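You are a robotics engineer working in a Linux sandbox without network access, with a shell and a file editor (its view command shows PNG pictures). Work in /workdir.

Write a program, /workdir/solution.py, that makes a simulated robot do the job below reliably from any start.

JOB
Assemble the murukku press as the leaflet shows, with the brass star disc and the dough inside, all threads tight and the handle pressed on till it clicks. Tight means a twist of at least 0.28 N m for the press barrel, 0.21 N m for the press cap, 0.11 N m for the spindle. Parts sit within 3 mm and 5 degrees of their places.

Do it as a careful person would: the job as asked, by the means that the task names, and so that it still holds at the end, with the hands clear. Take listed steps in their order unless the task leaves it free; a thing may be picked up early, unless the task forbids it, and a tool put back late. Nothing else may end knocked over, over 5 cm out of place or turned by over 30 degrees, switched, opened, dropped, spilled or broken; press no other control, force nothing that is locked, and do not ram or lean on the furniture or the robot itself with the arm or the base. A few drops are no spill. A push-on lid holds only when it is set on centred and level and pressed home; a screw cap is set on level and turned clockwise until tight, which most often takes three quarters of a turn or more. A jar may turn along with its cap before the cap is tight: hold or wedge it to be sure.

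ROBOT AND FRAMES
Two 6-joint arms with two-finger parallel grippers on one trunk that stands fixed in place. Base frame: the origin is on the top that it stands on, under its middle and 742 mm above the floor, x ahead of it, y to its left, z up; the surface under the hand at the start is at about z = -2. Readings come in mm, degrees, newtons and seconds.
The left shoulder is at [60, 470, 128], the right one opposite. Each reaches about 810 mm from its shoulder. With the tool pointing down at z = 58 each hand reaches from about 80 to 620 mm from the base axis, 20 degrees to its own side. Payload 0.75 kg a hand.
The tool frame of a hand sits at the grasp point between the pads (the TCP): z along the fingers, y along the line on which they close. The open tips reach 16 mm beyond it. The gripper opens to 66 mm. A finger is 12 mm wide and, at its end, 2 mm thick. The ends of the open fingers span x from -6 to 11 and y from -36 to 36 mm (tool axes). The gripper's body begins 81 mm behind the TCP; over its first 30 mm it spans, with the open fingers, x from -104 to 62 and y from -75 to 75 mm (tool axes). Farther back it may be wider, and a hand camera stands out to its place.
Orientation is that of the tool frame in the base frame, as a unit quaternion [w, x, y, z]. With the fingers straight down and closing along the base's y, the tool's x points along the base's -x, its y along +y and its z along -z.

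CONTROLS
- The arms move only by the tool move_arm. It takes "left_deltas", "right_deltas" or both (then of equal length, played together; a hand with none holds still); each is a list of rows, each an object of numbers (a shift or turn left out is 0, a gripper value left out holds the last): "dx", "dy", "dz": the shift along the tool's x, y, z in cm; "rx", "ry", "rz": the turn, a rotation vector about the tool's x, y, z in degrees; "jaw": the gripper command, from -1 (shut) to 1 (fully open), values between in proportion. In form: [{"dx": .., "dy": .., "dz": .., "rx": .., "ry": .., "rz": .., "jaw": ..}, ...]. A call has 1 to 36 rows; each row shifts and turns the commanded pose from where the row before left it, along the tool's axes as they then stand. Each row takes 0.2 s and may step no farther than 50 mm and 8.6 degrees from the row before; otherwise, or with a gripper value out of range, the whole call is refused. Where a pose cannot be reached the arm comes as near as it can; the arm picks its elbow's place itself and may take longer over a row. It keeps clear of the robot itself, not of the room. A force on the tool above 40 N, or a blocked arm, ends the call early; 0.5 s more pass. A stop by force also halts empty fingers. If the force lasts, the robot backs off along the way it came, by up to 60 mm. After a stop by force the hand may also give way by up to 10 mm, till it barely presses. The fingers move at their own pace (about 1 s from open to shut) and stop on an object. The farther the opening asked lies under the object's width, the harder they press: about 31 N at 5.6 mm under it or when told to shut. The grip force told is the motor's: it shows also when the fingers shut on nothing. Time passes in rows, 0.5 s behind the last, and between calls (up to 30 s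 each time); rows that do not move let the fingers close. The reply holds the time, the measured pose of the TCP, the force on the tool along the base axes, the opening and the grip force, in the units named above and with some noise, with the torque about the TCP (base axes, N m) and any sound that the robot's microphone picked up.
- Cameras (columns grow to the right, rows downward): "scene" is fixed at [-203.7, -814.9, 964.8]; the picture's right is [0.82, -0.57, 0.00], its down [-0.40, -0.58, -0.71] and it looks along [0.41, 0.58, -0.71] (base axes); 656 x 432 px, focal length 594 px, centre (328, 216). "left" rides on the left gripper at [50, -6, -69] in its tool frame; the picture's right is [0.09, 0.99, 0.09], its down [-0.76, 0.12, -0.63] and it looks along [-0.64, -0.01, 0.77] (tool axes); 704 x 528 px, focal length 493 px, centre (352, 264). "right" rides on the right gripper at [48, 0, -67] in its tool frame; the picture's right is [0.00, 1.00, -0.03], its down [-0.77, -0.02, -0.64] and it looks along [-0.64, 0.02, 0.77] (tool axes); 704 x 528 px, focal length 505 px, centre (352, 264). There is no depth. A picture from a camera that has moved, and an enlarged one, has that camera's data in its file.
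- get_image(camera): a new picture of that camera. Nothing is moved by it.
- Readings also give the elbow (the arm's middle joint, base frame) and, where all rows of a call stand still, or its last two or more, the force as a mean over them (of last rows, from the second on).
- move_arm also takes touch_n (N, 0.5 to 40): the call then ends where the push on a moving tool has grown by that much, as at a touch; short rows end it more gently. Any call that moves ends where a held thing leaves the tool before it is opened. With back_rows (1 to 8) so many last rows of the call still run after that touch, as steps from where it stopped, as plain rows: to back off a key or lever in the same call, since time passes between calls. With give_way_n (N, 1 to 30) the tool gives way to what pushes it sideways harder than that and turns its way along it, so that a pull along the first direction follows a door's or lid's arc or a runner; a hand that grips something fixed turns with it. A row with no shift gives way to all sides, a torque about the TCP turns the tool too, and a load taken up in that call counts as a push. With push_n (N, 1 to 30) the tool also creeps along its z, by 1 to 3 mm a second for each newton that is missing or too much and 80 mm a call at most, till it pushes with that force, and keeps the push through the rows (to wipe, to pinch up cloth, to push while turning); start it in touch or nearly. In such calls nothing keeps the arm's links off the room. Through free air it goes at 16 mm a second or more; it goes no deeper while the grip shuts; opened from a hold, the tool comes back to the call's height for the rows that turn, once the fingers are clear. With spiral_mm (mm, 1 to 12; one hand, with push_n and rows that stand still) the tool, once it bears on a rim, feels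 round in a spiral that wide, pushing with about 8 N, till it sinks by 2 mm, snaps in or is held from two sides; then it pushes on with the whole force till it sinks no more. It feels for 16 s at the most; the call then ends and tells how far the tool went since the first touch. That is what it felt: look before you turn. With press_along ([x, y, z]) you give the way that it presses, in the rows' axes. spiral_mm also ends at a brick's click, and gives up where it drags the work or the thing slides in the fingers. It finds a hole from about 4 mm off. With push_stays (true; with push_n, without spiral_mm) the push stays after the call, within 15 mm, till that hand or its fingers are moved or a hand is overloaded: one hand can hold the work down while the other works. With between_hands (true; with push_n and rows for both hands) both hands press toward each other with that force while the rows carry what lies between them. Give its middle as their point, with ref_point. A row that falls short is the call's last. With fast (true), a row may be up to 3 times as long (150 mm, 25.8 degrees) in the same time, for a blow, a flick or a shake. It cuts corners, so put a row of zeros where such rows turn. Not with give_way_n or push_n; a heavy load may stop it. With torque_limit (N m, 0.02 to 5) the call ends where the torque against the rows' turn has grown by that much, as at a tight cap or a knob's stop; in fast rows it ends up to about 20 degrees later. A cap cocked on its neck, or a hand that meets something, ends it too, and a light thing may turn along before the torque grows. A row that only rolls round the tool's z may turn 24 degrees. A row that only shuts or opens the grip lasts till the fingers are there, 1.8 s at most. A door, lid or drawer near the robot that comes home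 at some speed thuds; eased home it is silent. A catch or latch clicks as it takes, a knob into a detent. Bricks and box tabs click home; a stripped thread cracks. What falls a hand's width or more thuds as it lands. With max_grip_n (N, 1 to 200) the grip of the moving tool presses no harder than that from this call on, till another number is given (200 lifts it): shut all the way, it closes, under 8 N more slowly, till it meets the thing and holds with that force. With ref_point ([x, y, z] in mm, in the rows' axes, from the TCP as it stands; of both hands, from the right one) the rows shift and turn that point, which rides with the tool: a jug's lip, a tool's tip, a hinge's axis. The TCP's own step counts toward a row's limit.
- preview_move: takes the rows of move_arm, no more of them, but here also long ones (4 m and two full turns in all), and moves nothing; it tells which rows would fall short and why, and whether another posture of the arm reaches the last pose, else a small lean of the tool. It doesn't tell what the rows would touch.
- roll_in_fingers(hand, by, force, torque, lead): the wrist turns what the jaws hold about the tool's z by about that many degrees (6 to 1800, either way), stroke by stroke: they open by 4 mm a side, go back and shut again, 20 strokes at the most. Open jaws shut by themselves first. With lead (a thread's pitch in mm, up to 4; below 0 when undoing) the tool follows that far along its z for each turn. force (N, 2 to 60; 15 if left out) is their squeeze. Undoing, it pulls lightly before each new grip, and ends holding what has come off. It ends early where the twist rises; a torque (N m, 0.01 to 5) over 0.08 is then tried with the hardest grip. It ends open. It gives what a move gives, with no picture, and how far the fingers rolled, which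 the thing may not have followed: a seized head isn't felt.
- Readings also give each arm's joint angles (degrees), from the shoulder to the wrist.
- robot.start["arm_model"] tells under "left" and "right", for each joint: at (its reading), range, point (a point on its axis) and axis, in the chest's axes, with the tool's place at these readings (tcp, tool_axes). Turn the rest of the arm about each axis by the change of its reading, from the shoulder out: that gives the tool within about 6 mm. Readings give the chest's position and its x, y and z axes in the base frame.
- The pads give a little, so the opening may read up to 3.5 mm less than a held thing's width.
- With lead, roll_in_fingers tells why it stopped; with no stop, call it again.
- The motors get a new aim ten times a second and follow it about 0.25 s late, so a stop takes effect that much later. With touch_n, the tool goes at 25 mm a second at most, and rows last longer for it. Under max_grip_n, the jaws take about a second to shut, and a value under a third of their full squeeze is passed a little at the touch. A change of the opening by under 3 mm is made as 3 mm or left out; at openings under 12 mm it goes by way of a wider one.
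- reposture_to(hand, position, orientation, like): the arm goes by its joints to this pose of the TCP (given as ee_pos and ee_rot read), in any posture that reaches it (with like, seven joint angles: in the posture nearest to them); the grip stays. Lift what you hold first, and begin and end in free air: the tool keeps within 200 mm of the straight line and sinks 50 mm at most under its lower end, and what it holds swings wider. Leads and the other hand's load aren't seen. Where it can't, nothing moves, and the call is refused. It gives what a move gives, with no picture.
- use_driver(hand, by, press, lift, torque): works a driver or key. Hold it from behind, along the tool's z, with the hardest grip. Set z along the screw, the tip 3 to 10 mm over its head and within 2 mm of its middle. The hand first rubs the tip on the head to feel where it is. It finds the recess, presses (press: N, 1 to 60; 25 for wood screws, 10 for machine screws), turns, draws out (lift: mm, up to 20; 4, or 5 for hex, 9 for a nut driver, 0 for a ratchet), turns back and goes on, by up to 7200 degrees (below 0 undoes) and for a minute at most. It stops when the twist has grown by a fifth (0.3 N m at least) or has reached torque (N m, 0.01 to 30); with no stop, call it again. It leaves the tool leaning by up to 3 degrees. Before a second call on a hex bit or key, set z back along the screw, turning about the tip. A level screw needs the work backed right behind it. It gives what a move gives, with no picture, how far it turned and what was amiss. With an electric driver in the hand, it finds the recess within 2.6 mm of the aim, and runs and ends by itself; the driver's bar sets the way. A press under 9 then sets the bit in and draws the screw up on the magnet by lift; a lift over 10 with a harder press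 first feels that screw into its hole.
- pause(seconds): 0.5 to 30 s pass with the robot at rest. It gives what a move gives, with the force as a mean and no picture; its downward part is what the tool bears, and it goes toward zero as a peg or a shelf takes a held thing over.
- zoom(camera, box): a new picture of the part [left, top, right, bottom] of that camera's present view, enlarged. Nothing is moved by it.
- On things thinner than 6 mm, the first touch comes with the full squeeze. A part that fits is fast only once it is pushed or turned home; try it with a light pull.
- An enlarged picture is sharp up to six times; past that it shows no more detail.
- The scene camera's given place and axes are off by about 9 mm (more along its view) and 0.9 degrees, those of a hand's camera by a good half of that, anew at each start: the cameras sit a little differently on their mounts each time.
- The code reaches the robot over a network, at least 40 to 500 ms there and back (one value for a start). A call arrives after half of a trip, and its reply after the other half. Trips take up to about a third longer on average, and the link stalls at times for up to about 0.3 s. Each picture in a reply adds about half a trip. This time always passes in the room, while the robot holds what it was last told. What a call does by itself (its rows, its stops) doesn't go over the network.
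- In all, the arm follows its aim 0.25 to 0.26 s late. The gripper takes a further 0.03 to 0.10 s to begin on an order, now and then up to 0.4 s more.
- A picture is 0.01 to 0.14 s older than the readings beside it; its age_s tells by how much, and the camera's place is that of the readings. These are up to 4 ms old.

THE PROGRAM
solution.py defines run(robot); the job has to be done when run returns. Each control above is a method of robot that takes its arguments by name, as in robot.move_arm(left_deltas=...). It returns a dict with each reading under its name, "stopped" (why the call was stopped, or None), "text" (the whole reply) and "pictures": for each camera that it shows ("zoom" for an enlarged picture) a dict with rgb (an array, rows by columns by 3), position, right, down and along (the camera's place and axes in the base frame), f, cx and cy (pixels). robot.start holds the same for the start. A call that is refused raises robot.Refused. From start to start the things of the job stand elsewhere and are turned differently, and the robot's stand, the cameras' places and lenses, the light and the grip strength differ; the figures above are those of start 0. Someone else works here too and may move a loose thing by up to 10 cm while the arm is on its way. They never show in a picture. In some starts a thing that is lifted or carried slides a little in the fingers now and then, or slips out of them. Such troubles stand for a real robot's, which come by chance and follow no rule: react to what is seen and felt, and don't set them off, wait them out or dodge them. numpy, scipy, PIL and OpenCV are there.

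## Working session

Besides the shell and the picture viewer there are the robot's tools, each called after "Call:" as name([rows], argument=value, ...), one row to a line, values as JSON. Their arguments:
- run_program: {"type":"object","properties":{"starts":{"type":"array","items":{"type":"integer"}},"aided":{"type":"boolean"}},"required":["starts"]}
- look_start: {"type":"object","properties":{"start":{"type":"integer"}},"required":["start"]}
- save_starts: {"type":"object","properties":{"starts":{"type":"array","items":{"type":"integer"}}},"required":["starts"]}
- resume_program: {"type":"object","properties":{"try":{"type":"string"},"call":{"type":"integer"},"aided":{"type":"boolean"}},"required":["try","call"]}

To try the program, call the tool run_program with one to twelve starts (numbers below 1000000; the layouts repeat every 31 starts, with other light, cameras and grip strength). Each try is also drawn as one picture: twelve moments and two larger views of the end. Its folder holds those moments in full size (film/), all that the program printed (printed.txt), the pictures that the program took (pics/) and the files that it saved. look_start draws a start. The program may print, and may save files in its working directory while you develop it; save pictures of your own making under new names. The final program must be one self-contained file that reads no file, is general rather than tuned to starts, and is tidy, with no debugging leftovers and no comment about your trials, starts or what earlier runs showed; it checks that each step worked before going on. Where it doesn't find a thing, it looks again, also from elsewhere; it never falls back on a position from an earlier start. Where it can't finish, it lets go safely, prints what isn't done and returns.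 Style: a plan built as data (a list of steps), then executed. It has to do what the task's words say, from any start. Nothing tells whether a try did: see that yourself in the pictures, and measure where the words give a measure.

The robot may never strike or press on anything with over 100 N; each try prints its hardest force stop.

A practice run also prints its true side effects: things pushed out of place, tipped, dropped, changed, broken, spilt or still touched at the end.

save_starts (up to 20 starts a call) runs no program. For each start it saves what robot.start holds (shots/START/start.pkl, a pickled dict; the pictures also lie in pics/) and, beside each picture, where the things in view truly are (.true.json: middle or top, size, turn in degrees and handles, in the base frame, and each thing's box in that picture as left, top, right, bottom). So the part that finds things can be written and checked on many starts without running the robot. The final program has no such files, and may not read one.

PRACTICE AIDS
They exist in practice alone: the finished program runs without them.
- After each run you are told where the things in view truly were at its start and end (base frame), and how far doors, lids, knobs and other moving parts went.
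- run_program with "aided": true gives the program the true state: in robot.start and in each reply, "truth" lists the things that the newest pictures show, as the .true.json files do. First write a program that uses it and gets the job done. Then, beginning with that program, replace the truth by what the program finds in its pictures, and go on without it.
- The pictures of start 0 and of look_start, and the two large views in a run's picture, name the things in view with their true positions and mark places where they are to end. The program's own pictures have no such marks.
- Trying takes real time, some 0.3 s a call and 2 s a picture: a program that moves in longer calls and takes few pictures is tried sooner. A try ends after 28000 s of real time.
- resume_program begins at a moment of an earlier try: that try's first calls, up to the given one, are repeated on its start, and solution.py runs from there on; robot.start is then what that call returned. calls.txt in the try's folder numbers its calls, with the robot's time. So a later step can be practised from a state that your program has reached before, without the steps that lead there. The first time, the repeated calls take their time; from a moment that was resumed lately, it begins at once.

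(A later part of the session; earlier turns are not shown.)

```bash
cd /workdir && cat src/h_steps.py
```

```text
# --------------------------------------------------------------------- steps

GRIPS = {
    TRIPOD: Grip(68.5, 7.2, 11, tuple(a for a in range(0, 360, 15) if 20 < a % 120 < 100),
                 ahead=3.2, aside=32.5, lean=20),
    DISC: Grip(1.3, 55.0, 12, ahead=5.5, lean=13, sink=3.0),
    BARREL: Grip(63.0, 56.0, 12, lean=20),
    DOUGH: Grip(43.0, 43.0, 12, lean=27, force=4.0, give=11.0),
    PISTON: Grip(11.0, 17.8, 8),
    CAP: Grip(16.0, 27.9, 20, range(30, 360, 60), ahead=0.5),
    SPINDLE: Grip(71.0, 23.6, 20, ahead=0.5),
    HANDLE: Grip(3.0, 21.4, 20, range(0, 360, 180), ahead=3.2),
}
FEELING = np.array([(x, y, 0) for x, y in product(np.arange(-3.5, 3.6, 0.25), repeat=2)])  # where a mouth may be


@dataclass(frozen=True)
class Joint:
    """How a part goes onto the press; heights are above the table, at scale 1."""
    part: Part
    base: Part          # the part on or in whose mouth it is set
    entry: float        # it has found the mouth once it has sunk this far
    off_centre: float   # or if it rests this near the mouth's middle
    depth: float        # how far it is lowered before it is let go
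    loose: float        # its height once it is let go
    home: float         # its height in the finished press
    play: float = 2.0   # how far it may seem to be from these heights
    lean: float = 5.0   # how far it may seem to lean
    tries: int = 10     # how often the mouth is felt for before it is looked at anew
    turn: float = 0.0   # how far it is screwed in before it is let go
    pitch: float = 0.0
    tight: float = 0.0  # N m


def find_parts(rig):
    """Find all parts, and calibrate the arms on them."""
    world = rig.world

    def missing():
        return [part for part in PARTS if part not in world.current]

    overview = []
    for arm in rig.arms:
        rig.employ(arm)
        for view in SURVEY:
            arm.move(rig.mirrored(arm, *view))
            overview.append(arm.look())
        arm.mount = fit_camera_mount(overview[-len(SURVEY):], arm.mount, arm.opening)
        for picture in overview[-len(SURVEY):]:
            world.observe(arm.adopt(picture, picture.q), missing())
    for picture in overview:
        picture.camera = nudged(picture.arm.camera_at(picture.q)[0], picture.slack)
        world.observe(picture, missing())
    for arm in rig.arms:
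        for part in missing():
            with suppress(Failure):
                rig.search(rig.employ(arm), part, rig.mirrored(arm, *SURVEY[0])[:3, 3])
    if missing():
        raise Failure("not to be seen: " + ", ".join(part.name for part in missing()))
    world.fixtures = world.current[SPINDLE].at + HOLDER
    rig.room = table_room(world, overview)


def stand_tripod(rig, joints):
    """Stand the tripod where the arms reach the joints with ease."""
    world = rig.world
    reaches = []
    for joint in joints:
        grip, seat = GRIPS[joint.part], pose((0, 0, world.table + world.scale * (joint.loose + joint.depth)))
        arm = rig.left if grip.lean else rig.right
        reaches.append((arm, arm.reach_with(grip.tool_poses(seat @ spun(-grip.headings[0]), world.scale)[0])))
    arm = rig.working if rig.working.load else rig.pick(TRIPOD, GRIPS[TRIPOD])
    site = best_site(world, rig.room, reaches)
    site = min((site @ spun(a) for a in (0, 120, 240)), key=lambda T: arm.effort(T @ inverse(arm.load.pose)))
    rig.site = site[:3, 3]
    rig.put_down(arm, site)
    rig.inspect(TRIPOD, 0.0, rig.site)
    if flat_distance(world.current[TRIPOD].at, rig.site) > 8 or tilt_of(world.current[TRIPOD].pose) > 2:
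        raise Failure("the tripod does not stand where it should")


def likeliest_shift(misses):
    """How far from where it was seen a mouth most likely is, given the shifts at which it was missed."""
    chance = np.exp(-np.linalg.norm(FEELING, axis=1))
    for miss in misses:
        chance *= 1 - 0.85 * np.exp(-np.linalg.norm((FEELING - miss)[:, :2], axis=1) ** 4)
    return FEELING[chance.argmax()]


def offer(rig, arm, joint):
    """Bring the load to the mouth of its base, and feel it in."""
    world, load = rig.world, arm.load
    rig.look_at_press(arm, joint.base)
    if rig.press_strayed():
        raise Failure("the press has been moved")
    mouth, depth, landings = world.top_of(joint.base), world.scale * joint.depth, []

    def aimed(shift=0):
        return load.tool_for(mouth + shift, arm.outward(mouth) + joint.turn / 2)

    def offset():
        return apply(arm.tool, load.foot) - mouth

    def mouth_seen():
        return world.track(arm.look(), joint.base, mouth)

    rig.hover(arm, joint.base, aimed())
    for _ in range(joint.tries):
        shift = likeliest_shift(landings)
        for _ in range(3):
            arm.move(raised(aimed(shift), 8), 5)
            arm.settle(aimed(shift), load.foot, (0.6, 2.0, 0.8), above=6.0)
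            believed, mouth = offset(), mouth_seen()
            if np.linalg.norm(offset() - believed) < 1:
                break
        if load.doubtful:
            raise Failure(f"the {joint.part.name} sits askew in the fingers")
        arm.dip(load.foot, offset()[2] + min(depth, joint.entry + 2), 2.0 if depth else 0.0)
        if joint.off_centre:
            mouth = mouth_seen()
        landings.append(offset())
        rim = max(0, np.median(landings, axis=0)[2] - 0.8)
        if joint.turn:
            arm.roll(joint.turn, 15)
            mouth = mouth_seen()
        if offset()[2] < rim - joint.entry or np.hypot(*offset()[:2]) < joint.off_centre:
            if depth > 20:
                arm.move(raised(aimed(shift), 12 - depth), 3)
            if joint.depth > joint.entry + 2:
                arm.move(raised(aimed(shift), -depth), 3, touching=True)
            return
        arm.roll(-joint.turn, 15)
        arm.lift(4 - offset()[2])
    load.doubtful |= joint.tries > 1
    raise Failure(f"the {joint.part.name} does not find its place on the {joint.base.name}")


def upside_down(world, joint):
    """The barrel's ends look alike, but the wrong one sinks into the ring past the thread."""
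    halfway = world.table + world.scale * (joint.loose + joint.home) / 2
    return joint.part is BARREL and BARREL in world.mounted and 0 < halfway - world.current[BARREL].at[2] < 8


def sits_right(rig, joint, turns):
    """Whether the part is seen to sit on its base, with the camera turned by these angles."""
    world, mouth = rig.world, rig.world.top_of(joint.base)
    try:
        proud = rig.inspect(joint.part, joint.loose, mouth, turns)
    except Missing:
        world.expect_dropped(joint.part, mouth)
        return False
    upright = tilt_of(world.current[joint.part].pose) < joint.lean and not upside_down(world, joint)
    return upright and max(joint.home - joint.loose, -8) - joint.play < proud < joint.play + 1


def set_on(rig, joint):
    """Take a part from where it lies, set it on the press and let go."""
    world, part, grip = rig.world, joint.part, GRIPS[joint.part]
    at_press = part in world.current and flat_distance(world.current[part].at, world.current[joint.base].at) < 35
    if at_press and sits_right(rig, joint, (50, 0)):
        return
    rig.draw_press_back()
    if upside_down(world, joint):
        rig.turn_over(part, grip)
    if (load := rig.working.load) and (load.doubtful or load.grip is not grip):
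        rig.put_aside(rig.working)
    if not rig.working.load:
        arm = rig.arm_for(part, grip)
        seen_by = [sighting.picture.arm for sighting in world.current[joint.base].sightings]
        if arm not in seen_by and part not in world.mounted:
            rig.look_at_press(arm, joint.base)
        rig.pick(part, grip)
    offer(rig, rig.working, joint)
    rig.release(rig.working, grip)
    if not sits_right(rig, joint, (0, 50) if joint.pitch else (0,)):
        raise Failure(f"the {part.name} does not sit right")


def turn_to_stop(arm, tight, friction):
    """Turn clockwise as far as the wrist goes and the grip holds; returns whether the twist is well over tight."""
    step, gripped = 28, arm.opening
    while arm.rolled + step < ROLL_RANGE and arm.opening > gripped - 1.2:
        arm.roll(step, 15)
        twist = arm.twist() - friction
        if twist > 1.3 * tight and (twist > 1.3 * tight + 0.1 or arm.twist(0.6) - friction > 1.3 * tight):
            return True
        step = 7 if twist > 0.7 * tight else 28
    return False


def screw_home(rig, joint):
    """Screw a part on, stroke by stroke, until it is tight."""
    world, part, arm = rig.world, joint.part, rig.employ(rig.right)
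    grip = replace(GRIPS[part], ahead=0.5, lean=0.0)
    if not world.current[part].sightings:
        rig.inspect(part, world.mounted[part], world.current[part].at, (0, 50))
    rig.draw_press_back()
    axis, yaw = world.current[part].at, world.current[part].yaw
    height, home = axis[2], world.table + world.scale * joint.home

    def placed():
        return pose((*axis[:2], height), (0, 0, yaw))

    def wound_back():
        """The grasp that leaves the wrist the longest stroke, and the wrist's turn in it."""
        grasps = grip.tool_poses(placed(), world.scale)
        turns = [(T, arm.handedness * q[5]) for T in grasps if (q := arm.joints_for(T)) is not None]
        if not turns:
            raise Failure("the press is out of reach")
        return min(turns, key=lambda option: (option[1] + ROLL_RANGE - 6) % 360)

    arm.set_opening(grip.opening(world.scale))
    rig.reach_round(arm, part, wound_back()[0], (0.8, 1.2, 0.8))
    arm.roll(-3, 3)
    arm.roll(3, 3)
    friction = max(0.0, arm.twist(0.6))
    world.expect_press(axis)
    for _ in range(int(1.5 * max(0, height - home) / joint.pitch) + 3):
        rig.close_on(arm, part, grip)
        start, first, free = arm.rolled, arm.tool[:3, 3], arm.aim - arm.drive * arm.lag
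        arm.command([free + share * arm.pressing(5.0) for share in (0.5, 1)])
        tight = turn_to_stop(arm, joint.tight, friction)
        axis, yaw = (first + arm.tool[:3, 3]) / 2, heading_of(arm.tool) - grip.headings[0]
        height = max(home, height - joint.pitch * (arm.rolled - start) / 360)
        world.mounted[part] = (height - world.table) / world.scale
        arm.relax()
        rig.release(arm, grip)
        if tight:
            break
        axis = world.between_fingers(arm.look(), part, placed())
        grasp, turn = wound_back()
        arm.roll(turn - arm.rolled, 20)
        arm.settle(grasp, within=(1.2, 1.5, 1.0))
    proud = rig.inspect(part, joint.home, axis)
    if not tight or proud > joint.play:
        raise Failure(f"the {part.name} is not screwed home")


def press_home(rig, joint):
    """Press on the middle of a part with the shut fingers, harder and harder until it clicks."""
    world, part, arm = rig.world, joint.part, rig.employ(rig.right)
    if not world.current[part].sightings:
        rig.look_at_press(arm, part)
    top = world.top_of(part)
    T = arm.eased(pointing_down(top, arm.outward(top)) @ pose(-FINGERTIP))
    arm.set_opening(0)
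    for forces in ((8, 12, 16, 20), (10, 28), (10, 38)):
        if arm.clicked:
            break
        rig.hover(arm, part, T)
        arm.move(raised(T, 5), 5)
        arm.settle(T, within=(0.8, 1.5, 0.8), above=3.0)
        arm.dip(FINGERTIP, arm.tool[2, 3] - T[2, 3] + 1, 3.0)
        with suppress(Stopped):
            for force in forces:
                upright = arm.joints_for(at_height(T, arm.tool[2, 3]), arm.q)
                arm.command([upright - arm.sag + arm.pressing(force) - arm.lag * ELBOW] * 3)
                if arm.clicked:
                    break
        arm.relax()
    rig.travel(arm, T)
    arm.set_opening(FULL_OPENING)
    proud = rig.inspect(part, joint.home, top)
    if not arm.clicked or proud > joint.play:
        raise Failure(f"the {part.name} has not clicked home")


def clear_hands(rig):
    rig.employ(None)
```

```bash
cd /workdir && cat src/d_arm.py
```

```text
# ---------------------------------------------------------------------- arms

JOINTS = [0, 1, 3, 4, 5, 6]                                     # the readings that are real joints
FRICTION_LAG = np.array([0.10, 0.9, 0.45, 0.15, 0.25, 0.15])    # how far each joint trails its aim
JERK = np.array([0.03, 0.08, 0.06, 0.25, 0.3, 0.15])            # how far each joint may miss a small step
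STIFFNESS = np.array([0.75, 4.6, 4.0, 1.36, 0.65, 0.24])        # N m per degree
SHOULDER, ELBOW, ROLL = np.eye(6)[[1, 2, 5]]
ROLL_RANGE = 171.0
MOST_LEVEL = 110.0  # the least angle between the fingers and straight up
ELBOW_ROOM = 85.0   # how far the elbow may swing out behind the shoulder, where a wall may be
SPAN = 535.0        # from shoulder to wrist; beyond it the joints' friction reads as a force near the robot's limit
# Expected size of an arm's errors: joint offsets, base shift and tilt, camera shift and turn.
ERROR_SPREAD = np.array([1.5, 0.5, 0.6, 3, 3, 3, 5, 5, 2, 0.25, 0.25, 0.3, 0.2, 0.3, 0.2, 0.2, 0.2])


@dataclass(frozen=True)
class Grip:
    """How a part is held; lengths on the part are at scale 1."""
    level: float                            # height of the fingers' ends on the part
    width: float
    spare: float                            # how much wider the fingers open round it
    headings: tuple = range(0, 360, 15)     # those that suit the part's shape
    ahead: float = 2.5                      # place of the part's axis along the tool's x
    aside: float = 0.0                      # how far beside its axis the part is taken
    behind: float = 0.0                     # and how far short of it
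    lean: float = 0.0                       # how far the fingers point ahead, for more reach
    sink: float = 0.0                       # how much lower the fingers go, unless they touch down
    force: float = 200.0
    give: float = 3.5                       # how much narrower it may read when it is squeezed

    def opening(self, scale):
        return min(FULL_OPENING, scale * self.width + self.spare)

    def fits(self, opening, scale):
        return scale * self.width - self.give < opening < 1.15 * scale * self.width + 1

    def aslant(self, lean):
        """A grip that can hold the part both standing and lying."""
        return replace(self, lean=lean, behind=-lean / 15)

    def tool_poses(self, placed, scale):
        hand = pose(turn=(0, -self.lean, 0)) @ pose((-self.ahead, 0, -FINGERTIP[2]))
        point = scale * np.array([-self.behind, self.aside, self.level])
        return [placed @ spun(heading) @ pointing_down(point, facing) @ hand
                for heading in self.headings for facing in ((0, 180) if self.aside else (0,))]


@dataclass(eq=False)
class Load:
    """A part in the fingers."""
    part: Part
    grip: Grip
    scale: float
    pose: np.ndarray        # in the tool frame
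    doubtful: bool = False  # whether it may sit otherwise than that

    @property
    def foot(self):
        return self.pose[:3, 3]

    @property
    def cloud(self):
        return apply(self.pose, self.scale * self.part.cloud)

    def shape(self, opening):
        """What the part looks like between fingers this far apart."""
        if self.part is DOUGH:
            across, squash = self.pose[1, :3], 1 - opening / (self.scale * self.grip.width)
            return replace(DOUGH, warp=np.eye(3) - np.clip(squash, 0, 0.3) * np.outer(across, across))
        return AS_HELD.get(self.part, self.part)

    def tool_for(self, at, heading):
        """The tool pose that holds the part upright at this point."""
        T = inverse(self.pose)
        return pose(at) @ spun(heading - heading_of(T)) @ T


class Arm:
    """One arm: its calibrated kinematics, and moves that make up for its soft joints."""

    def __init__(self, robot, side):
        self.robot, self.side = robot, side
        model = robot.start["arm_model"][side]
        chest = np.array(robot.start["chest position"], float)
        self.home = np.array(model["at"], float)[JOINTS]
        self.limits = np.array(model["range"], float)[JOINTS]
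        self.hinges = np.array(model["point"], float)[JOINTS] + chest
        self.axes = unit(np.array(model["axis"], float)[JOINTS])
        self.home_pose = pose_from_axes(model["tcp"] + chest, model["tool_axes"])
        self.shoulder = self.hinges[1]
        self.wrist = apply(inverse(self.home_pose), self.hinges[4])
        self.handedness = np.sign(self.axes[5] @ self.home_pose[:3, 2])
        self.errors = np.zeros(len(ERROR_SPREAD))
        self.aim = self.home.copy()     # the joint angles last commanded
        self.commanded = self.home_pose
        self.sag = np.zeros(6)          # how far each joint rests beside its aim
        self.lag = FRICTION_LAG.copy()
        self.stuck = np.zeros(6, bool)
        self.drive = np.zeros(6)        # the way that each joint was last driven
        self.load = None
        self.clicked = False
        self.take_readings(robot.start)
        self.first_picture = Picture(robot.start["pictures"][side])
        self.mount = inverse(self.tool) @ self.first_picture.camera

    # kinematics

    def chain(self, q):
        """Tool pose, hinge axes and hinge points at the joint angles q."""
        T, axes, hinges = np.eye(4), [], []
        for axis, hinge, angle in zip(self.axes, self.hinges, q - self.home):
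            axes.append(T[:3, :3] @ axis)
            hinges.append(apply(T, hinge))
            turn = pose(turn=axis * angle)
            turn[:3, 3] = hinge - turn[:3, :3] @ hinge
            T = T @ turn
        return T @ self.home_pose, np.array(axes), np.array(hinges)

    def true_chain(self, q):
        """The same for readings q, corrected by the calibration."""
        foot = self.hinges[0]
        base = pose(foot + self.errors[6:9], (*self.errors[9:11], 0)) @ pose(-foot)
        T, axes, hinges = self.chain(q + self.errors[:6])
        return base @ T, axes @ base[:3, :3].T, apply(base, hinges)

    @property
    def tool(self):
        return self.true_chain(self.q)[0]

    @property
    def rolled(self):
        """How far the wrist stands turned clockwise, seen from above."""
        return self.handedness * self.q[5]

    @property
    def cloud(self):
        """Points on the hand and its load, in the tool frame."""
        return np.concatenate([hand_cloud(self.opening)] + ([self.load.cloud] if self.load else []))

    @property
    def camera_mount(self):
        return pose(FINGERTIP + self.errors[11:14], self.errors[14:17]) @ pose(-FINGERTIP) @ self.mount

    def camera_at(self, q):
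        """The camera's pose, and how it is nudged by each of the arm's errors."""
        tool, axes, hinges = self.true_chain(q)
        camera = tool @ self.camera_mount
        eye, tool_axes = camera[:3, 3], tool[:3, :3].T
        return camera, np.hstack([
            hinge_steps(axes, hinges, eye), slide_steps(np.eye(3)), hinge_steps(np.eye(3)[:2], hinges[0], eye),
            slide_steps(tool_axes), hinge_steps(tool_axes, apply(tool, FINGERTIP), eye)])

    def span(self, T):
        return np.linalg.norm(apply(T, self.wrist) - self.shoulder)

    def elbow_out(self, T):
        """How far the elbow stands behind the shoulder at this tool pose."""
        (upper, fore), span = np.linalg.norm(self.hinges[[1, 4]] - self.hinges[2], axis=1), self.span(T)
        spread = np.arccos(min(1, (upper ** 2 + span ** 2 - fore ** 2) / (2 * upper * span)))
        return upper * np.sin(spread - np.arccos((apply(T, self.wrist) - self.shoulder)[2] / span))

    def eased(self, target):
        """The target, leaned about the fingertips as far as the arm needs to be neither stretched nor folded."""
        axis = toward(self.outward(target[:3, 3]) + (90 if self.span(target) < SPAN else -90))
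        for lean in range(45):
            T = nudged(target @ pose(FINGERTIP), np.r_[0, 0, 0, lean * axis]) @ pose(-FINGERTIP)
            if self.span(T) < SPAN and self.elbow_out(T) < ELBOW_ROOM or tilt_of(T) < min(135, tilt_of(target) - 0.5):
                break
        return T

    def joints_for(self, target, q=None):
        """Readings at which the tool truly is at target; None if it is out of reach."""
        if q is None:
            out = self.outward(target[:3, 3])
            q = np.array([out * self.axes[0][2], 15, 80, 0, 85, self.handedness * wrapped(out - heading_of(target))])
        for _ in range(25):
            T, axes, hinges = self.true_chain(q)
            miss = difference(target, T)
            if abs(miss).max() < 1e-3:
                inside = np.all(q > self.limits[:, 0] + (2, 2, 12, 2, 2, 2)) and np.all(q < self.limits[:, 1] - 1.5)
                return q if inside else None
            step = np.linalg.lstsq(hinge_steps(axes, hinges, T[:3, 3]), miss, rcond=None)[0]
            q = q + step * min(1, 20 / abs(step).max())
        return None

    def reaches(self, target):
        return self.joints_for(target) is not None

    def reach_with(self, T):
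        """How far from the shoulder the origin may lie for this tool pose, which heads along x."""
        ahead, _, height = apply(T, self.wrist)
        return np.sqrt(SPAN ** 2 - (height - self.shoulder[2]) ** 2) - ahead

    def effort(self, T):
        """How awkward a tool pose is, by stretching or folding the arm and by straightening or turning the wrist."""
        q = self.joints_for(T)
        if q is None or abs(q[5]) > ROLL_RANGE - 20 or tilt_of(T) < MOST_LEVEL:
            return np.inf
        elbow = self.elbow_out(T)
        excess = [self.span(T) + 15 - SPAN, elbow, elbow + 15 - ELBOW_ROOM, 20 - q[4], q[4] - 110]
        return np.maximum(0, excess) @ (0.5, 0.1, 1, 2, 5) + abs(q[5] - self.q[5]) / 50 + abs(q[5]) / 40

    def outward(self, point):
        """The heading at which the wrist is unrolled above this point."""
        return bearing(point - self.shoulder)

    # readings

    def take_readings(self, reply):
        self.reply = reply
        w, x, y, z = self.reading("ee_rot")
        told = pose(self.reading("ee_pos"), Rotation.from_quat([x, y, z, w]).as_rotvec(degrees=True))
        q = self.reading("joint angles")[JOINTS]
        T, axes, hinges = self.chain(q)
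        trust = np.array([0.5, 0.5, 0.5, 0.8, 0.8, 0.8])
        rows = np.r_[hinge_steps(axes, hinges, T[:3, 3]) * trust[:, None], np.eye(6)]
        self.q = q + np.linalg.lstsq(rows, np.r_[difference(told, T) * trust, np.zeros(6)], rcond=None)[0]
        self.opening = float(self.reading("opening"))
        self.clicked |= bool(re.search(r"heard:.*(snap|click)", reply["text"]))
        return reply

    def reading(self, name):
        return np.array(self.reply[f"{self.side}_{name}"], float)

    # moves

    def send(self, rows, **options):
        """Play rows; if they are stopped or fall short, the hand's present pose becomes the commanded one."""
        reply = self.take_readings(self.robot.move_arm(**{f"{self.side}_deltas": rows}, **options))
        fell_short = "out of reach" in reply["text"]
        if fell_short:
            with suppress(self.robot.Refused):
                self.robot.reposture_to(hand=self.side, position=self.reading("ee_pos").tolist(),
                                        orientation=self.reading("ee_rot").tolist(),
                                        like=self.reading("joint angles").tolist())
        if fell_short or reply["stopped"]:
            self.aim, self.commanded, self.drive = self.q.copy(), self.chain(self.q)[0], np.zeros(6)
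            raise Stopped(reply["stopped"] or f"the {self.side} hand has fallen short")

    def command(self, aims):
        """Send the joints these aims, one after the other."""
        rows = []
        for aim in aims:
            goal = self.chain(aim)[0]
            step = difference(inverse(self.commanded) @ goal, np.eye(4))
            count = int(max(np.linalg.norm(step[:3]) / 48, np.linalg.norm(step[3:]) / 8.4)) + 1
            for left in range(count, 0, -1):
                rows.append(self.row(difference(inverse(self.commanded) @ goal, np.eye(4)) / left))
        self.aim = aims[-1]
        for first in range(0, len(rows), 36):
            self.send(rows[first:first + 36])

    def row(self, step):
        """A row for this step in the tool's axes, rounded as the robot rounds it."""
        values = np.round(np.r_[step[:3] / 10, step[3:]], 2)
        self.commanded = self.commanded @ pose(values[:3] * 10, values[3:])
        return dict(zip(("dx", "dy", "dz", "rx", "ry", "rz"), map(float, values)))

    def follow(self, poses, touching=False):
        """Take the tool through the poses, each joint's aim leading it by its friction lag."""
        path = [self.q]
        for T in poses:
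            path.append(self.joints_for(T, path[-1]))
            if path[-1] is None:
                raise Failure(f"the {self.side} hand cannot reach {np.round(T[:3, 3])}")
        aims = []
        for last, q in zip(path, path[1:]):
            self.drive = np.clip(self.drive + (q - last) / 0.1, -1, 1)
            count = int(abs(q[2] - last[2]) / np.interp(q[2], (50, 80), (3, 10))) + 1
            aims.extend(np.linspace(last, q, count + 1)[1:] - self.sag + self.drive * self.lag)
        self.command(aims)
        if not touching:
            self.learn(0.8 * np.clip(path[-1] - self.q, -3, 3))

    def learn(self, short):
        """From now on lead the joints by so much more, as long as they keep their direction."""
        lag = np.clip(self.lag + 0.5 * short * self.drive, 0.6 * FRICTION_LAG, 1.6 * FRICTION_LAG)
        self.sag -= short - (lag - self.lag) * self.drive
        self.lag = lag

    def line_to(self, target, pace):
        """Poses along a straight move, pace mm apart, turned as the joints' own way there turns the tool."""
        start, goal = self.tool[:3, 3], self.joints_for(target)
        if goal is None:
            raise Failure(f"the {self.side} hand cannot reach {np.round(target[:3, 3])}")

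        def passing(share):
            T = self.true_chain(self.q + share * (goal - self.q))[0]
            return pose(start + share * (target[:3, 3] - start) - T[:3, 3]) @ T

        rate = 10 * difference(passing(0.55), passing(0.45))
        count = int(max(np.linalg.norm(rate[:3]) / pace, np.linalg.norm(rate[3:]) / 7)) + 1
        shares = np.cumsum(np.r_[0.4, np.ones(count - 1), 0.4, 0.2])
        return [passing(share) for share in shares / shares[-1]]

    def move(self, target, pace=30.0, touching=False):
        self.follow(self.line_to(target, pace), touching)

    def settle(self, target, point=FINGERTIP, within=(0.5, 1.0, 0.8), above=0.0):
        """Bring a point of the tool to its place, within (sideways mm, height mm, degrees).

        With above, it stays that much higher, where the shoulder alone would swing it to its place.
        """
        care = 1 / np.array([within[0], within[0], within[1], within[2], within[2], 2.0])
        held_up = 0
        for attempt in range(25):
            T, axes, hinges = self.true_chain(self.q)
            rates = hinge_steps(axes, hinges, apply(T, point))
            beside_swing = np.diag(care)
            beside_swing[:2, 2] = -care[:2] * rates[:2, 1] / rates[2, 1]
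            miss = beside_swing @ difference(target @ pose(point), T @ pose(point))
            miss[2] += care[2] * above
            if max(np.hypot(*miss[:2]), abs(miss[2]), np.hypot(*miss[3:5])) < max(1, attempt / 10):
                return
            held_up = held_up + 1 if miss[2] < -1 - 1.5 * care[2] else 0
            if held_up > 3 or np.any(abs(self.aim + self.sag - self.q) > 2 * FRICTION_LAG + 3 / STIFFNESS.clip(2)):
                break
            self.jog(self.fewest_joints_step(beside_swing @ rates, miss))
        self.relax()

    def jog(self, step):
        """Move some joints a little; one that turns back first takes up its lag."""
        before, way = self.q, np.sign(step)
        drive = np.where(way, way, self.drive.clip(-0.7, 0.7))
        stride = np.where(self.stuck, way * np.maximum(abs(step) / 2, 0.2 * FRICTION_LAG), 0.8 * step)
        change = (drive - self.drive) * self.lag + stride
        self.drive = drive
        self.command([self.aim + change / 2, self.aim + change])
        self.stuck = (self.q - before) * way < np.minimum(0.06, abs(step) / 2)
        self.learn(0.7 * (self.aim - self.q + self.sag - drive * self.lag) * abs(way) * ~self.stuck)

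    @staticmethod
    def fewest_joints_step(rates, miss):
        """A joint step that cancels miss; joints move in jerks, so it spares those it can."""
        jerk = np.square(rates * JERK).sum(0)
        best = np.inf, None
        for used in product((False, True), repeat=6):
            used = np.array(used)
            step = np.zeros(6)
            step[used] = np.linalg.lstsq(rates[:, used], miss, rcond=None)[0]
            left = np.square(rates @ step - miss).sum()
            if left < max(0.6, 0.2 * miss @ miss):
                best = min(best, (left + jerk[used].sum(), step), key=lambda option: option[0])
        return best[1]

    def dip(self, point, depth, force):
        """Lower a point of the tool by the shoulder alone, the elbow braced against what it meets."""
        lever = flat_distance(apply(self.tool, point), self.shoulder)
        drive = SHOULDER + 0.5 * ELBOW
        braced = self.aim + (drive - self.drive) * self.lag
        self.drive = drive
        swing = depth / lever / RAD + force * lever / 1000 / STIFFNESS[1]
        self.command([(self.aim + braced) / 2,
                      *(braced + angle * SHOULDER for angle in np.linspace(0, swing, int(abs(swing) / 0.2) + 2))])

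    def lift(self, height):
        """Raise the tool by at least this much, by the shoulder alone."""
        goal = self.tool[2, 3] + height
        self.relax()
        for _ in range(6):
            if self.tool[2, 3] < goal:
                self.jog(-0.7 * SHOULDER)

    def pressing(self, force):
        """How far the aims of shoulder and elbow have to lead for the tool to press down with force."""
        T, axes, hinges = self.true_chain(self.q)
        torques = np.cross(axes, (T[:3, 3] - hinges) / 1000) @ (-force * UP)
        return (torques / STIFFNESS + np.sign(torques) * self.lag) * (SHOULDER + ELBOW)

    def relax(self):
        """Stop pressing on anything."""
        self.drive = np.zeros(6)
        self.command([self.q - self.sag] * 2)

    def roll(self, angle, pace):
        """Turn the wrist alone, clockwise as seen from above."""
        if not angle:
            return
        count = int(abs(angle) / pace) + 1
        rows = [self.row(np.r_[np.zeros(5), angle / count]) for _ in range(count)]
        self.aim = self.aim + self.handedness * count * rows[0]["rz"] * ROLL
        self.drive[5] = self.handedness * np.sign(angle)
        self.send(rows)

    def twist(self, seconds=0.0):
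        """The wrist's clockwise torque, friction included; as a mean if it is given some time."""
        if seconds:
            self.take_readings(self.robot.pause(seconds=seconds))
        return -float(self.reading("ft_torque") @ self.chain(self.q)[0][:3, 2])

    def set_opening(self, opening, force=200.0):
        """Move the fingers, and wait until they are there or squeeze something."""
        jaw = float(np.clip(2 * opening / FULL_OPENING - 1, -1, 1))
        for _ in range(5):
            with suppress(Stopped):
                self.send([{"jaw": jaw}, {"jaw": jaw}], max_grip_n=force)
            squeezing = self.opening > opening and self.reading("grip_force") > min(10, 0.7 * force)
            if squeezing or abs(self.opening - opening) < 3:
                return

    # the camera

    def look(self):
        """A new picture, in which the load is measured and masked out."""
        picture = self.adopt(Picture(self.robot.get_image(camera=self.side)["pictures"][self.side]), self.q)
        if self.load:
            self.measure_load(picture)
            picture.block(apply(self.tool, self.load.cloud))
        return picture

    def adopt(self, picture, q):
        """Give a picture the camera's pose at the readings q, and mask the fingers out."""
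        picture.arm, picture.q, picture.slack = self, q.copy(), np.zeros(6)
        picture.camera, picture.blocked = self.camera_at(q)[0], np.zeros_like(picture.blocked)
        fingers = picture.camera @ inverse(self.mount)
        for side in (1, -1):
            picture.block(apply(fingers, np.r_[finger_section(self.opening, side, 0),
                                               finger_section(self.opening, side, 60)]))
        return picture

    def measure_load(self, picture):
        """Refit the load's pose in the fingers."""
        load, spread = self.load, (2, 0.6, 2, 2, 2, 5)
        shape = load.shape(self.opening)
        camera, picture.camera = picture.camera, self.camera_mount
        fine = 0.7 * picture.pixels_per_mm(apply(load.pose, load.scale * shape.height * UP))
        best = fit_outline(picture, shape.outline, load.pose, load.scale, spread, [fine] * 4)
        for cant, swing, ahead, down in product((0, 8, -8), (0, 7, -7, 14, -14, 21, -21), (0, 5, -5), (0, 5, -5, 10)):
            slide = pose(FINGERTIP + (ahead, 0, down), (cant, swing, 0)) @ pose(-FINGERTIP)
            fit = fit_part(picture, shape, slide @ load.pose, load.scale, spread)
            to_beat = max(best.quality + 0.03 if best else 0, 0.78 if cant or swing else 0)
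            if fit and fit.quality > to_beat:
                best = fit
            if best and best.quality > SURE_FIT:
                break
        picture.camera = camera
        load.doubtful = not best or best.quality < 0.68 - load.part.faint / 2
        if not load.doubtful:
            load.pose = best.pose
```

```bash
cd /workdir && cat src/g_rig.py src/i_plan.py
```

```text
# ------------------------------------------------ looking, carrying, grasping

# Views for the left hand, mirrored for the right: TCP, heading, lean ahead, lean aside.
SURVEY = [((270, 270, 230), 0, -15, 0), ((350, 330, 240), 0, -15, 0), ((300, 380, 200), 0, -15, 0),
          ((340, 340, 200), -45, 0, 0), ((320, 390, 200), -90, 0, 0), ((340, 380, 200), -135, -15, 0),
          ((300, 300, 200), -135, -15, 0), ((255, 250, 200), -130, -15, 0), ((340, 240, 190), -130, 0, -15),
          ((300, 130, 170), -95, 8, 15), ((230, 90, 200), -40, -10, -15), ((290, 240, 170), -10, 12, 20),
          ((250, 200, 200), 100, -15, 0), ((310, 170, 200), 80, 0, 0)]
PARKED = ((280, 330, 210), -40)
CLEARANCE, BERTH = 15.0, 24.0       # kept above and beside the things on the way
TRAY_HEIGHT = 25.0
FARTHEST_VIEW = 380.0               # the leaflet stands behind the trays
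NEAR = 270.0                        # parts as near as this to the camera are measured in passing
LANDMARKS = (CAP, BARREL, TRIPOD)   # the parts by which the press is best recognised
ASLANT = 50.0                       # the lean of a grip that can stand a lying part up
LEG_GRIP = Grip(42.0, 9.5, 22, [leg + 180 for leg in LEGS], behind=57.0, lean=35)
HOLDER = [radius * toward(a) + 33 * UP for radius in (8, 18) for a in range(0, 360, 30)]


def easiest(poses, cost):
    best = min(poses, key=cost)
    if cost(best) == np.inf:
        raise Failure(f"{np.round(best[:3, 3])} is out of reach")
    return best


class Rig:
    """The two arms and what they know."""

    def __init__(self, robot):
        self.left, self.right = self.arms = [Arm(robot, "left"), Arm(robot, "right")]
        self.world = World(self.arms)
        self.room = None
        self.site = None
        self.working = self.right
        self.failed_grasps = []

    def mirrored(self, arm, at, heading, ahead=0, aside=0):
        side = 1 if arm is self.left else -1
        return pointing_down(np.multiply(at, (1, side, 1)), side * heading) @ pose(turn=(side * aside, -ahead, 0))

    def employ(self, arm):
        """Let this arm work next, with the other one out of its way."""
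        if self.working not in (None, arm):
            self.travel(self.working, self.mirrored(self.working, *PARKED))
        self.working = arm
        return arm

    def travel(self, arm, target):
        """Go to target, or as near above it as is clear, rising and leaning no more than the way requires."""
        headroom = self.world.headroom(BERTH, floor=self.world.table + TRAY_HEIGHT)
        cloud, droop = arm.cloud, arm.load.grip.aside / 2 if arm.load else 0

        def lowest_clear(T):
            return T[2, 3] + CLEARANCE + droop - headroom(apply(T, cloud))

        poses = [arm.tool] + arm.line_to(arm.eased(target), 25)
        heights = np.array([lowest_clear(arm.eased(at_height(T, lowest_clear(T)))) for T in poses])
        for end in (0, -1):
            heights[end] = max(heights[end], poses[end][2, 3])
        heights = np.minimum(np.maximum.accumulate(heights), np.maximum.accumulate(heights[::-1])[::-1])
        path = poses[:1]
        for T, height in zip(poses[1:] + poses[-1:], np.r_[np.maximum(heights[:-1], heights[1:]), heights[-1]]):
            climb = np.linspace(path[-1][2, 3], height, int(np.ceil(abs(height - path[-1][2, 3]) / 12 - 0.2)) + 1)
            path += [at_height(path[-1], z) for z in climb[1:]] + [at_height(T, height)]
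        arm.follow([arm.eased(T) for T in path[1:]])

    def vantage(self, arm, part, T):
        """A pose near T and no lower, from which the camera sees the part past fingers and load."""
        placed, scale = self.world.current[part].pose, self.world.scale
        frame = arm.adopt(copy(arm.first_picture), arm.q)
        hidden = self.world.hider(frame, part)
        if arm.load:
            frame.block(apply(arm.tool, arm.load.cloud))

        def merit(view):
            frame.camera = view @ arm.camera_mount
            points = part.outline(apply(inverse(placed), frame.eye) / scale, True)[0] * scale
            in_view = frame.shows(frame.project(apply(placed, points * (1.1, 1.1, 1))))
            exposed = ~hidden(apply(placed, points))
            detour = np.linalg.norm(view[:3, 3] - T[:3, 3]) + 0.3 * flat_distance(view[:3, 3], arm.tool[:3, 3])
            return np.mean(in_view & exposed) / max(0.6, exposed.mean()) - detour / 600

        best = -np.inf, T
        for turn in (0, -65, 65):
            turned = nudged(T, (0, 0, 0, 0, 0, turn))
            ahead, aside = toward(heading_of(turned)), toward(heading_of(turned) + 90)
            for x, y, z in product(range(-20, 121, 20), range(-150, 151, 25), (0, 35, 70)):
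                view = arm.eased(pose(y * aside - x * ahead + z * UP) @ turned)
                if (score := merit(view)) > best[0] and self.may_go(arm, view):
                    best = score, view
            if best[0] > 0.5 or not arm.load:
                break
        return best[1]

    @staticmethod
    def may_go(arm, T):
        return flat_distance(T[:3, 3], (0, 0)) > MAST_BERTH - 10 and arm.reaches(T)

    def find(self, arm, part, T):
        """Look at the part from near T, and round about if it is not there; returns where it is."""
        world = self.world
        self.travel(arm, self.vantage(arm, part, T))
        if part in world.observe(arm.look(), [part], NEAR):
            return world.current[part].at
        return self.search(arm, part, world.current[part].at)

    def search(self, arm, part, centre):
        """Look round a point for the part, or for the press that it belongs to; returns where it is."""
        world = self.world
        press = world.mounted if part in world.mounted else {}
        landmark = next((other for other in LANDMARKS if other in press and other is not part), None)
        tops = [world.top_of(other)[2] + FINGERTIP[2] + CLEARANCE + 10 for other in press]
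        out, height = arm.outward(centre), max(arm.tool[2, 3], world.table + 170, *tops)
        self.travel(arm, at_height(arm.tool, height))
        places = [centre] + [centre + 110 * toward(out + a) for a in (90, -90, 180, 0)]
        for place, turn in product(places, (0, 70, -70)):
            view = arm.eased(at_height(pointing_down(place - 110 * toward(out + turn), out + turn), height))
            if self.may_go(arm, view) and view[0, 3] < FARTHEST_VIEW and tilt_of(view) > 155:
                self.travel(arm, view)
                seen = world.observe(arm.look(), [part, landmark], NEAR)
                if part in seen:
                    return world.current[part].at
                if landmark in seen and flat_distance(world.current[landmark].at, centre) > 12:
                    return world.current[landmark].at
        raise Missing(f"the {part.name} is not to be seen")

    def awkwardness(self, arm, part):
        """A cost of tool poses at the part; it is low for untried ones with level jaws, room and little effort."""
        world, cloud = self.world, arm.cloud
        headrooms = {berth: world.headroom(berth, but=part) for berth in np.arange(CELL, BERTH + 1, CELL)}
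        clearance = world.headroom(CELL, but=part, floor=world.table)

        def cost(T):
            overlap = 0 if part in world.mounted else max(0, -clearance(apply(T, cloud)))
            cramp = CELL * sum(room(apply(T, cloud)) < berth for berth, room in headrooms.items())
            tried = sum((T[:3, 0] @ failed[:3, 0]) ** 8 for failed in self.failed_grasps)
            return arm.effort(T) + cramp + 3 * overlap + 150 * abs(T[2, 1]) - 8 * T[2, 0] + 30 * tried
        return cost

    def grasp_pose(self, arm, part, grip):
        """A toppled part is taken aslant, so that it can be stood up, or failing that from straight above."""
        placed, scale, cost = self.world.current[part].pose, self.world.scale, self.awkwardness(arm, part)
        grips = map(grip.aslant, (ASLANT, -ASLANT, -65, 90, -90)) if self.world.current[part].toppled else [grip]
        poses = [T for option in grips for T in option.tool_poses(placed, scale)]
        return easiest(poses, lambda T: cost(T) + 80 * (abs(T[:3, 2] @ placed[:3, 2]) < 0.1))

    def hover(self, arm, part, T):
        """Go above T, and make sure that the part is still there."""
        self.travel(arm, T)
        if self.world.misses(arm.look(), part):
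            if part in self.world.mounted:
                self.world.expect_press(self.world.current[part].at)
            raise Failure(f"the {part.name} has been moved")

    def reach_round(self, arm, part, grasp, within):
        """Bring the open fingers down round a part."""
        self.hover(arm, part, grasp)
        arm.settle(at_height(grasp, arm.tool[2, 3]), within=(1.5, 3.0, 1.2))
        arm.move(raised(grasp, 2), 6)
        arm.settle(grasp, within=within)
        if arm.tool[2, 3] > grasp[2, 3] + 4:
            raise Failure(f"the fingers do not get round the {part.name}")

    def close_on(self, arm, part, grip):
        if grip.force < 10:
            arm.set_opening(self.world.scale * grip.width - 2.5, grip.force)
        arm.set_opening(0, grip.force)
        if not grip.fits(arm.opening, self.world.scale):
            raise Failure(f"the fingers have missed the {part.name}")

    def arm_for(self, part, grip):
        """The nearest arm that can take the part to the press; the left one gets there only leaning."""
        arms = self.arms if grip.lean else [self.right]
        return min(arms, key=lambda arm: flat_distance(arm.shoulder, self.world.current[part].at))

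    def locate(self, part, grip):
        """Look at the part from above until it is where it was last seen; returns the arm that can take it."""
        world = self.world
        if part in world.mounted:
            world.current[part].slack = ASKEW
        for _ in range(4):
            believed, top = world.current[part], world.top_of(part)
            arm, at = self.employ(self.arm_for(part, grip)), believed.at
            arm.set_opening(grip.opening(world.scale))
            standing = believed.sightings and not believed.toppled
            T = self.grasp_pose(arm, part, grip) if standing else pointing_down(top, arm.outward(top))
            if flat_distance(self.find(arm, part, at_height(T, top[2] + FINGERTIP[2] + CLEARANCE + 10)), at) < 6:
                break
        return arm

    def take(self, arm, part, grip):
        """Grasp a part that has been located, and lift it."""
        world, placement = self.world, self.world.current[part]
        grasp = self.grasp_pose(arm, part, grip)
        if part not in world.mounted and world.headroom(CELL, but=part)(apply(grasp, arm.cloud)) < -20:
            raise Failure(f"there is no room for the hand round the {part.name}")
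        self.failed_grasps.append(grasp)
        self.reach_round(arm, part, grasp, (0.7, min(1.2, part.height / 3), 0.6))
        if grip.sink:
            arm.dip(FINGERTIP, arm.tool[2, 3] - grasp[2, 3] + grip.sink, 0)
        self.close_on(arm, part, grip)
        self.failed_grasps.clear()
        world.forget(part)
        arm.load = Load(part, grip, world.scale, inverse(arm.tool) @ placement.pose)
        arm.move(raised(arm.tool, 25), 12)

    def pick(self, part, grip):
        """Take the part, after standing it up if it has toppled; returns the arm that holds it."""
        for _ in range(4):
            arm = self.locate(part, grip)
            toppled = self.world.current[part].toppled
            self.take(arm, part, grip.aslant(ASLANT) if toppled else grip)
            if not toppled:
                return arm
            self.put_aside(arm)
        raise Failure(f"the {part.name} does not stay standing")

    def turn_over(self, part, grip):
        """Lay the part down, and take its foot for its top from then on."""
        arm = self.pick(part, replace(grip.aslant(45), level=0.42 * part.height))
        arm.load.pose = arm.load.pose @ pose(arm.load.scale * part.height * UP, (180, 0, 0))
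        self.put_aside(arm)

    def release(self, arm, grip):
        """Open the fingers; if they jam in a bore, open them higher up."""
        opening = grip.opening(self.world.scale)
        if arm.load:
            placed = arm.tool @ arm.load.pose
            self.world.expect(arm.load.part, placed, placed[2, 3] - self.world.table, LOOSE)
            arm.load = None
        for _ in range(4):
            arm.set_opening(opening)
            if arm.opening > opening - 3:
                break
            arm.set_opening(arm.opening - 3, grip.force)
            arm.lift(4)
        arm.relax()

    def clears_table(self, arm, T):
        return tilt_of(T) > MOST_LEVEL and apply(T, hand_cloud(arm.opening))[:, 2].min() > self.world.table - 5

    def put_down(self, arm, placed):
        """Set the load down at this pose; one that could topple is measured and levelled first."""
        load = arm.load
        self.travel(arm, placed @ inverse(load.pose))
        if load.part.lying:
            arm.look()
        T = placed @ inverse(load.pose)
        if not self.clears_table(arm, T):
            raise Failure(f"the {load.part.name} has swung in the fingers")
        arm.move(raised(T, 7 if load.part.lying else 3), 6)
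        if load.part.lying:
            arm.settle(T, load.foot, (3.0, 2.0, 1.0), above=5.0)
        arm.dip(load.foot, arm.tool[2, 3] - T[2, 3], 0)
        self.release(arm, load.grip)

    def put_aside(self, arm):
        """Put the load on a bare part of the table: upright if the grip allows, else lying handy for a better one."""
        load, place, part = arm.load, spare_place(self.world, self.room, arm), arm.load.part
        held, regrip = spun(-bearing(load.pose[2, :3])) @ inverse(load.pose), np.eye(4)
        if part.lying and not self.clears_table(arm, pose(place) @ held):
            regrip = inverse(held) @ load.grip.aslant(ASLANT).tool_poses(np.eye(4), load.scale)[0]
            held = pose(load.scale * np.array([-part.height / 2, 0, part.lying[0]]), (0, part.lying[1], 0)) @ held
        poses, cost = [pose(place, (0, 0, a)) @ held for a in range(0, 360, 15)], self.awkwardness(arm, part)
        self.put_down(arm, easiest(poses, lambda T: cost(T) + min(200, cost(T @ regrip))) @ load.pose)

    def recover(self):
        """After a failure: stop pressing, and note a load that has slipped out."""
        arm, world = self.working, self.world
        arm.relax()
        load = arm.load
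        if load and not load.grip.fits(arm.opening, world.scale):
            arm.load = None
            world.expect_dropped(load.part, apply(arm.tool, load.foot))

    def inspect(self, part, height, axis, turns=(0,)):
        """Look at a part that should now top the press at this height; returns how much higher it is."""
        world = self.world
        world.mounted[part] = height
        world.expect_press(axis)
        for turn in turns:
            self.look_at_press(self.right, part, turn)
        return world.current[part].at[2] - world.table - world.scale * height

    def look_at_press(self, arm, part, turn=0):
        """Look at a part of the press, and follow the press if someone has moved it."""
        world = self.world
        self.employ(arm)
        for _ in range(3):
            top = max((world.top_of(other) for other in world.mounted), key=lambda point: point[2]) + CLEARANCE * UP
            believed, heading = world.current[part].at, arm.outward(top) + turn
            T = arm.load.tool_for(top, heading) if arm.load else pointing_down(top + (FINGERTIP[2] + 10) * UP, heading)
            found = self.find(arm, part, T)
            if flat_distance(found, believed) < 12:
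                return
            world.expect_press(found)
        raise Failure("the press does not stay in its place")

    def press_strayed(self):
        return flat_distance(self.world.current[TRIPOD].at, self.site) > 20

    def draw_press_back(self):
        """If someone has moved the press from its site, slide it back by a leg."""
        world = self.world
        for _ in range(4):
            if not self.press_strayed():
                return
            if self.working.load:
                self.put_aside(self.working)
            arm = self.employ(self.right)
            arm.set_opening(FULL_OPENING)
            stand = world.current[TRIPOD].at
            out = arm.outward(stand)
            found = self.find(arm, TRIPOD, pointing_down(stand - 110 * toward(out) + 130 * UP, out))
            if flat_distance(found, stand) < 12:
                grasps = LEG_GRIP.tool_poses(world.current[TRIPOD].pose, world.scale)
                grasp = min(grasps, key=lambda T: abs(wrapped(heading_of(T) - 100)))
                arm.set_opening(LEG_GRIP.opening(world.scale))
                self.reach_round(arm, TRIPOD, grasp, (1.5, 1.5, 1.5))
                self.close_on(arm, TRIPOD, LEG_GRIP)
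                start = arm.tool
                with suppress(Stopped):
                    arm.move(pose((self.site - found) * (1, 1, 0)) @ start, 5, touching=True)
                found = found + (arm.tool - start)[:3, 3]
                self.release(arm, LEG_GRIP)
            world.expect_press(found)
            self.look_at_press(arm, list(world.mounted)[-1])
        raise Failure("the press does not come back to its site")


# ---------------------------------------------------------------------- plan

DISC_JOINT = Joint(DISC, TRIPOD, entry=2, off_centre=2.0, depth=0, loose=65.25, home=65.25, play=3.5)
BARREL_JOINT = Joint(BARREL, TRIPOD, entry=0.6, off_centre=1.0, depth=2, loose=75.5, home=68.3, play=2.5,
                     pitch=2.0, tight=0.28)
DOUGH_JOINT = Joint(DOUGH, BARREL, entry=6, off_centre=0, depth=35, loose=68.1, home=68.1, play=14.0, lean=20.0)
PISTON_JOINT = Joint(PISTON, BARREL, entry=4, off_centre=0, depth=24, loose=128.0, home=128.0, play=4.0)
CAP_JOINT = Joint(CAP, BARREL, entry=2, off_centre=1.5, depth=0.5, loose=153.0, home=147.5, tries=1,
                  pitch=2.0, tight=0.21)
SPINDLE_JOINT = Joint(SPINDLE, CAP, entry=2.5, off_centre=0, depth=3.5, loose=170.5, home=150.3, play=3.0,
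                      turn=310, pitch=5.0, tight=0.11)
HANDLE_JOINT = Joint(HANDLE, SPINDLE, entry=3, off_centre=0, depth=9, loose=236.5, home=235.3, play=4.0, lean=8.0)

PLAN = [
    ("find the parts", find_parts),
    ("stand the tripod within reach", stand_tripod, (BARREL_JOINT, HANDLE_JOINT)),
    ("lay the star disc into the ring", set_on, DISC_JOINT),
    ("set the barrel into the ring", set_on, BARREL_JOINT),
    ("screw the barrel tight", screw_home, BARREL_JOINT),
    ("put the dough into the barrel", set_on, DOUGH_JOINT),
    ("lay the piston on the dough", set_on, PISTON_JOINT),
    ("set the cap on the barrel", set_on, CAP_JOINT),
    ("screw the cap tight", screw_home, CAP_JOINT),
    ("set the spindle into the cap", set_on, SPINDLE_JOINT),
    ("screw the spindle tight", screw_home, SPINDLE_JOINT),
    ("set the handle on the spindle", set_on, HANDLE_JOINT),
    ("press the handle on till it clicks", press_home, HANDLE_JOINT),
    ("take the hands clear", clear_hands),
]
ATTEMPTS = 8


def carry_out(robot, rig, name, action, *arguments):
    """Try a step until its own check passes; returns whether it did."""
    for _ in range(ATTEMPTS):
        try:
            action(rig, *arguments)
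            return True
        except (Failure, robot.Refused) as trouble:
            print(f"{name}: {trouble}")
        with suppress(Failure, robot.Refused):
            rig.recover()
    return False


def give_up(robot, rig):
    """Put back what is held, and take the hands clear."""
    arm = rig.working
    with suppress(Failure, robot.Refused):
        if arm.load:
            rig.put_aside(arm)
    with suppress(Failure, robot.Refused):
        arm.set_opening(FULL_OPENING)
        clear_hands(rig)


def run(robot):
    rig = Rig(robot)
    for number, step in enumerate(PLAN):
        if not carry_out(robot, rig, *step):
            give_up(robot, rig)
            print("Not done: " + "; ".join(name for name, *_ in PLAN[number:]))
            return
    print("The press is assembled.")
```

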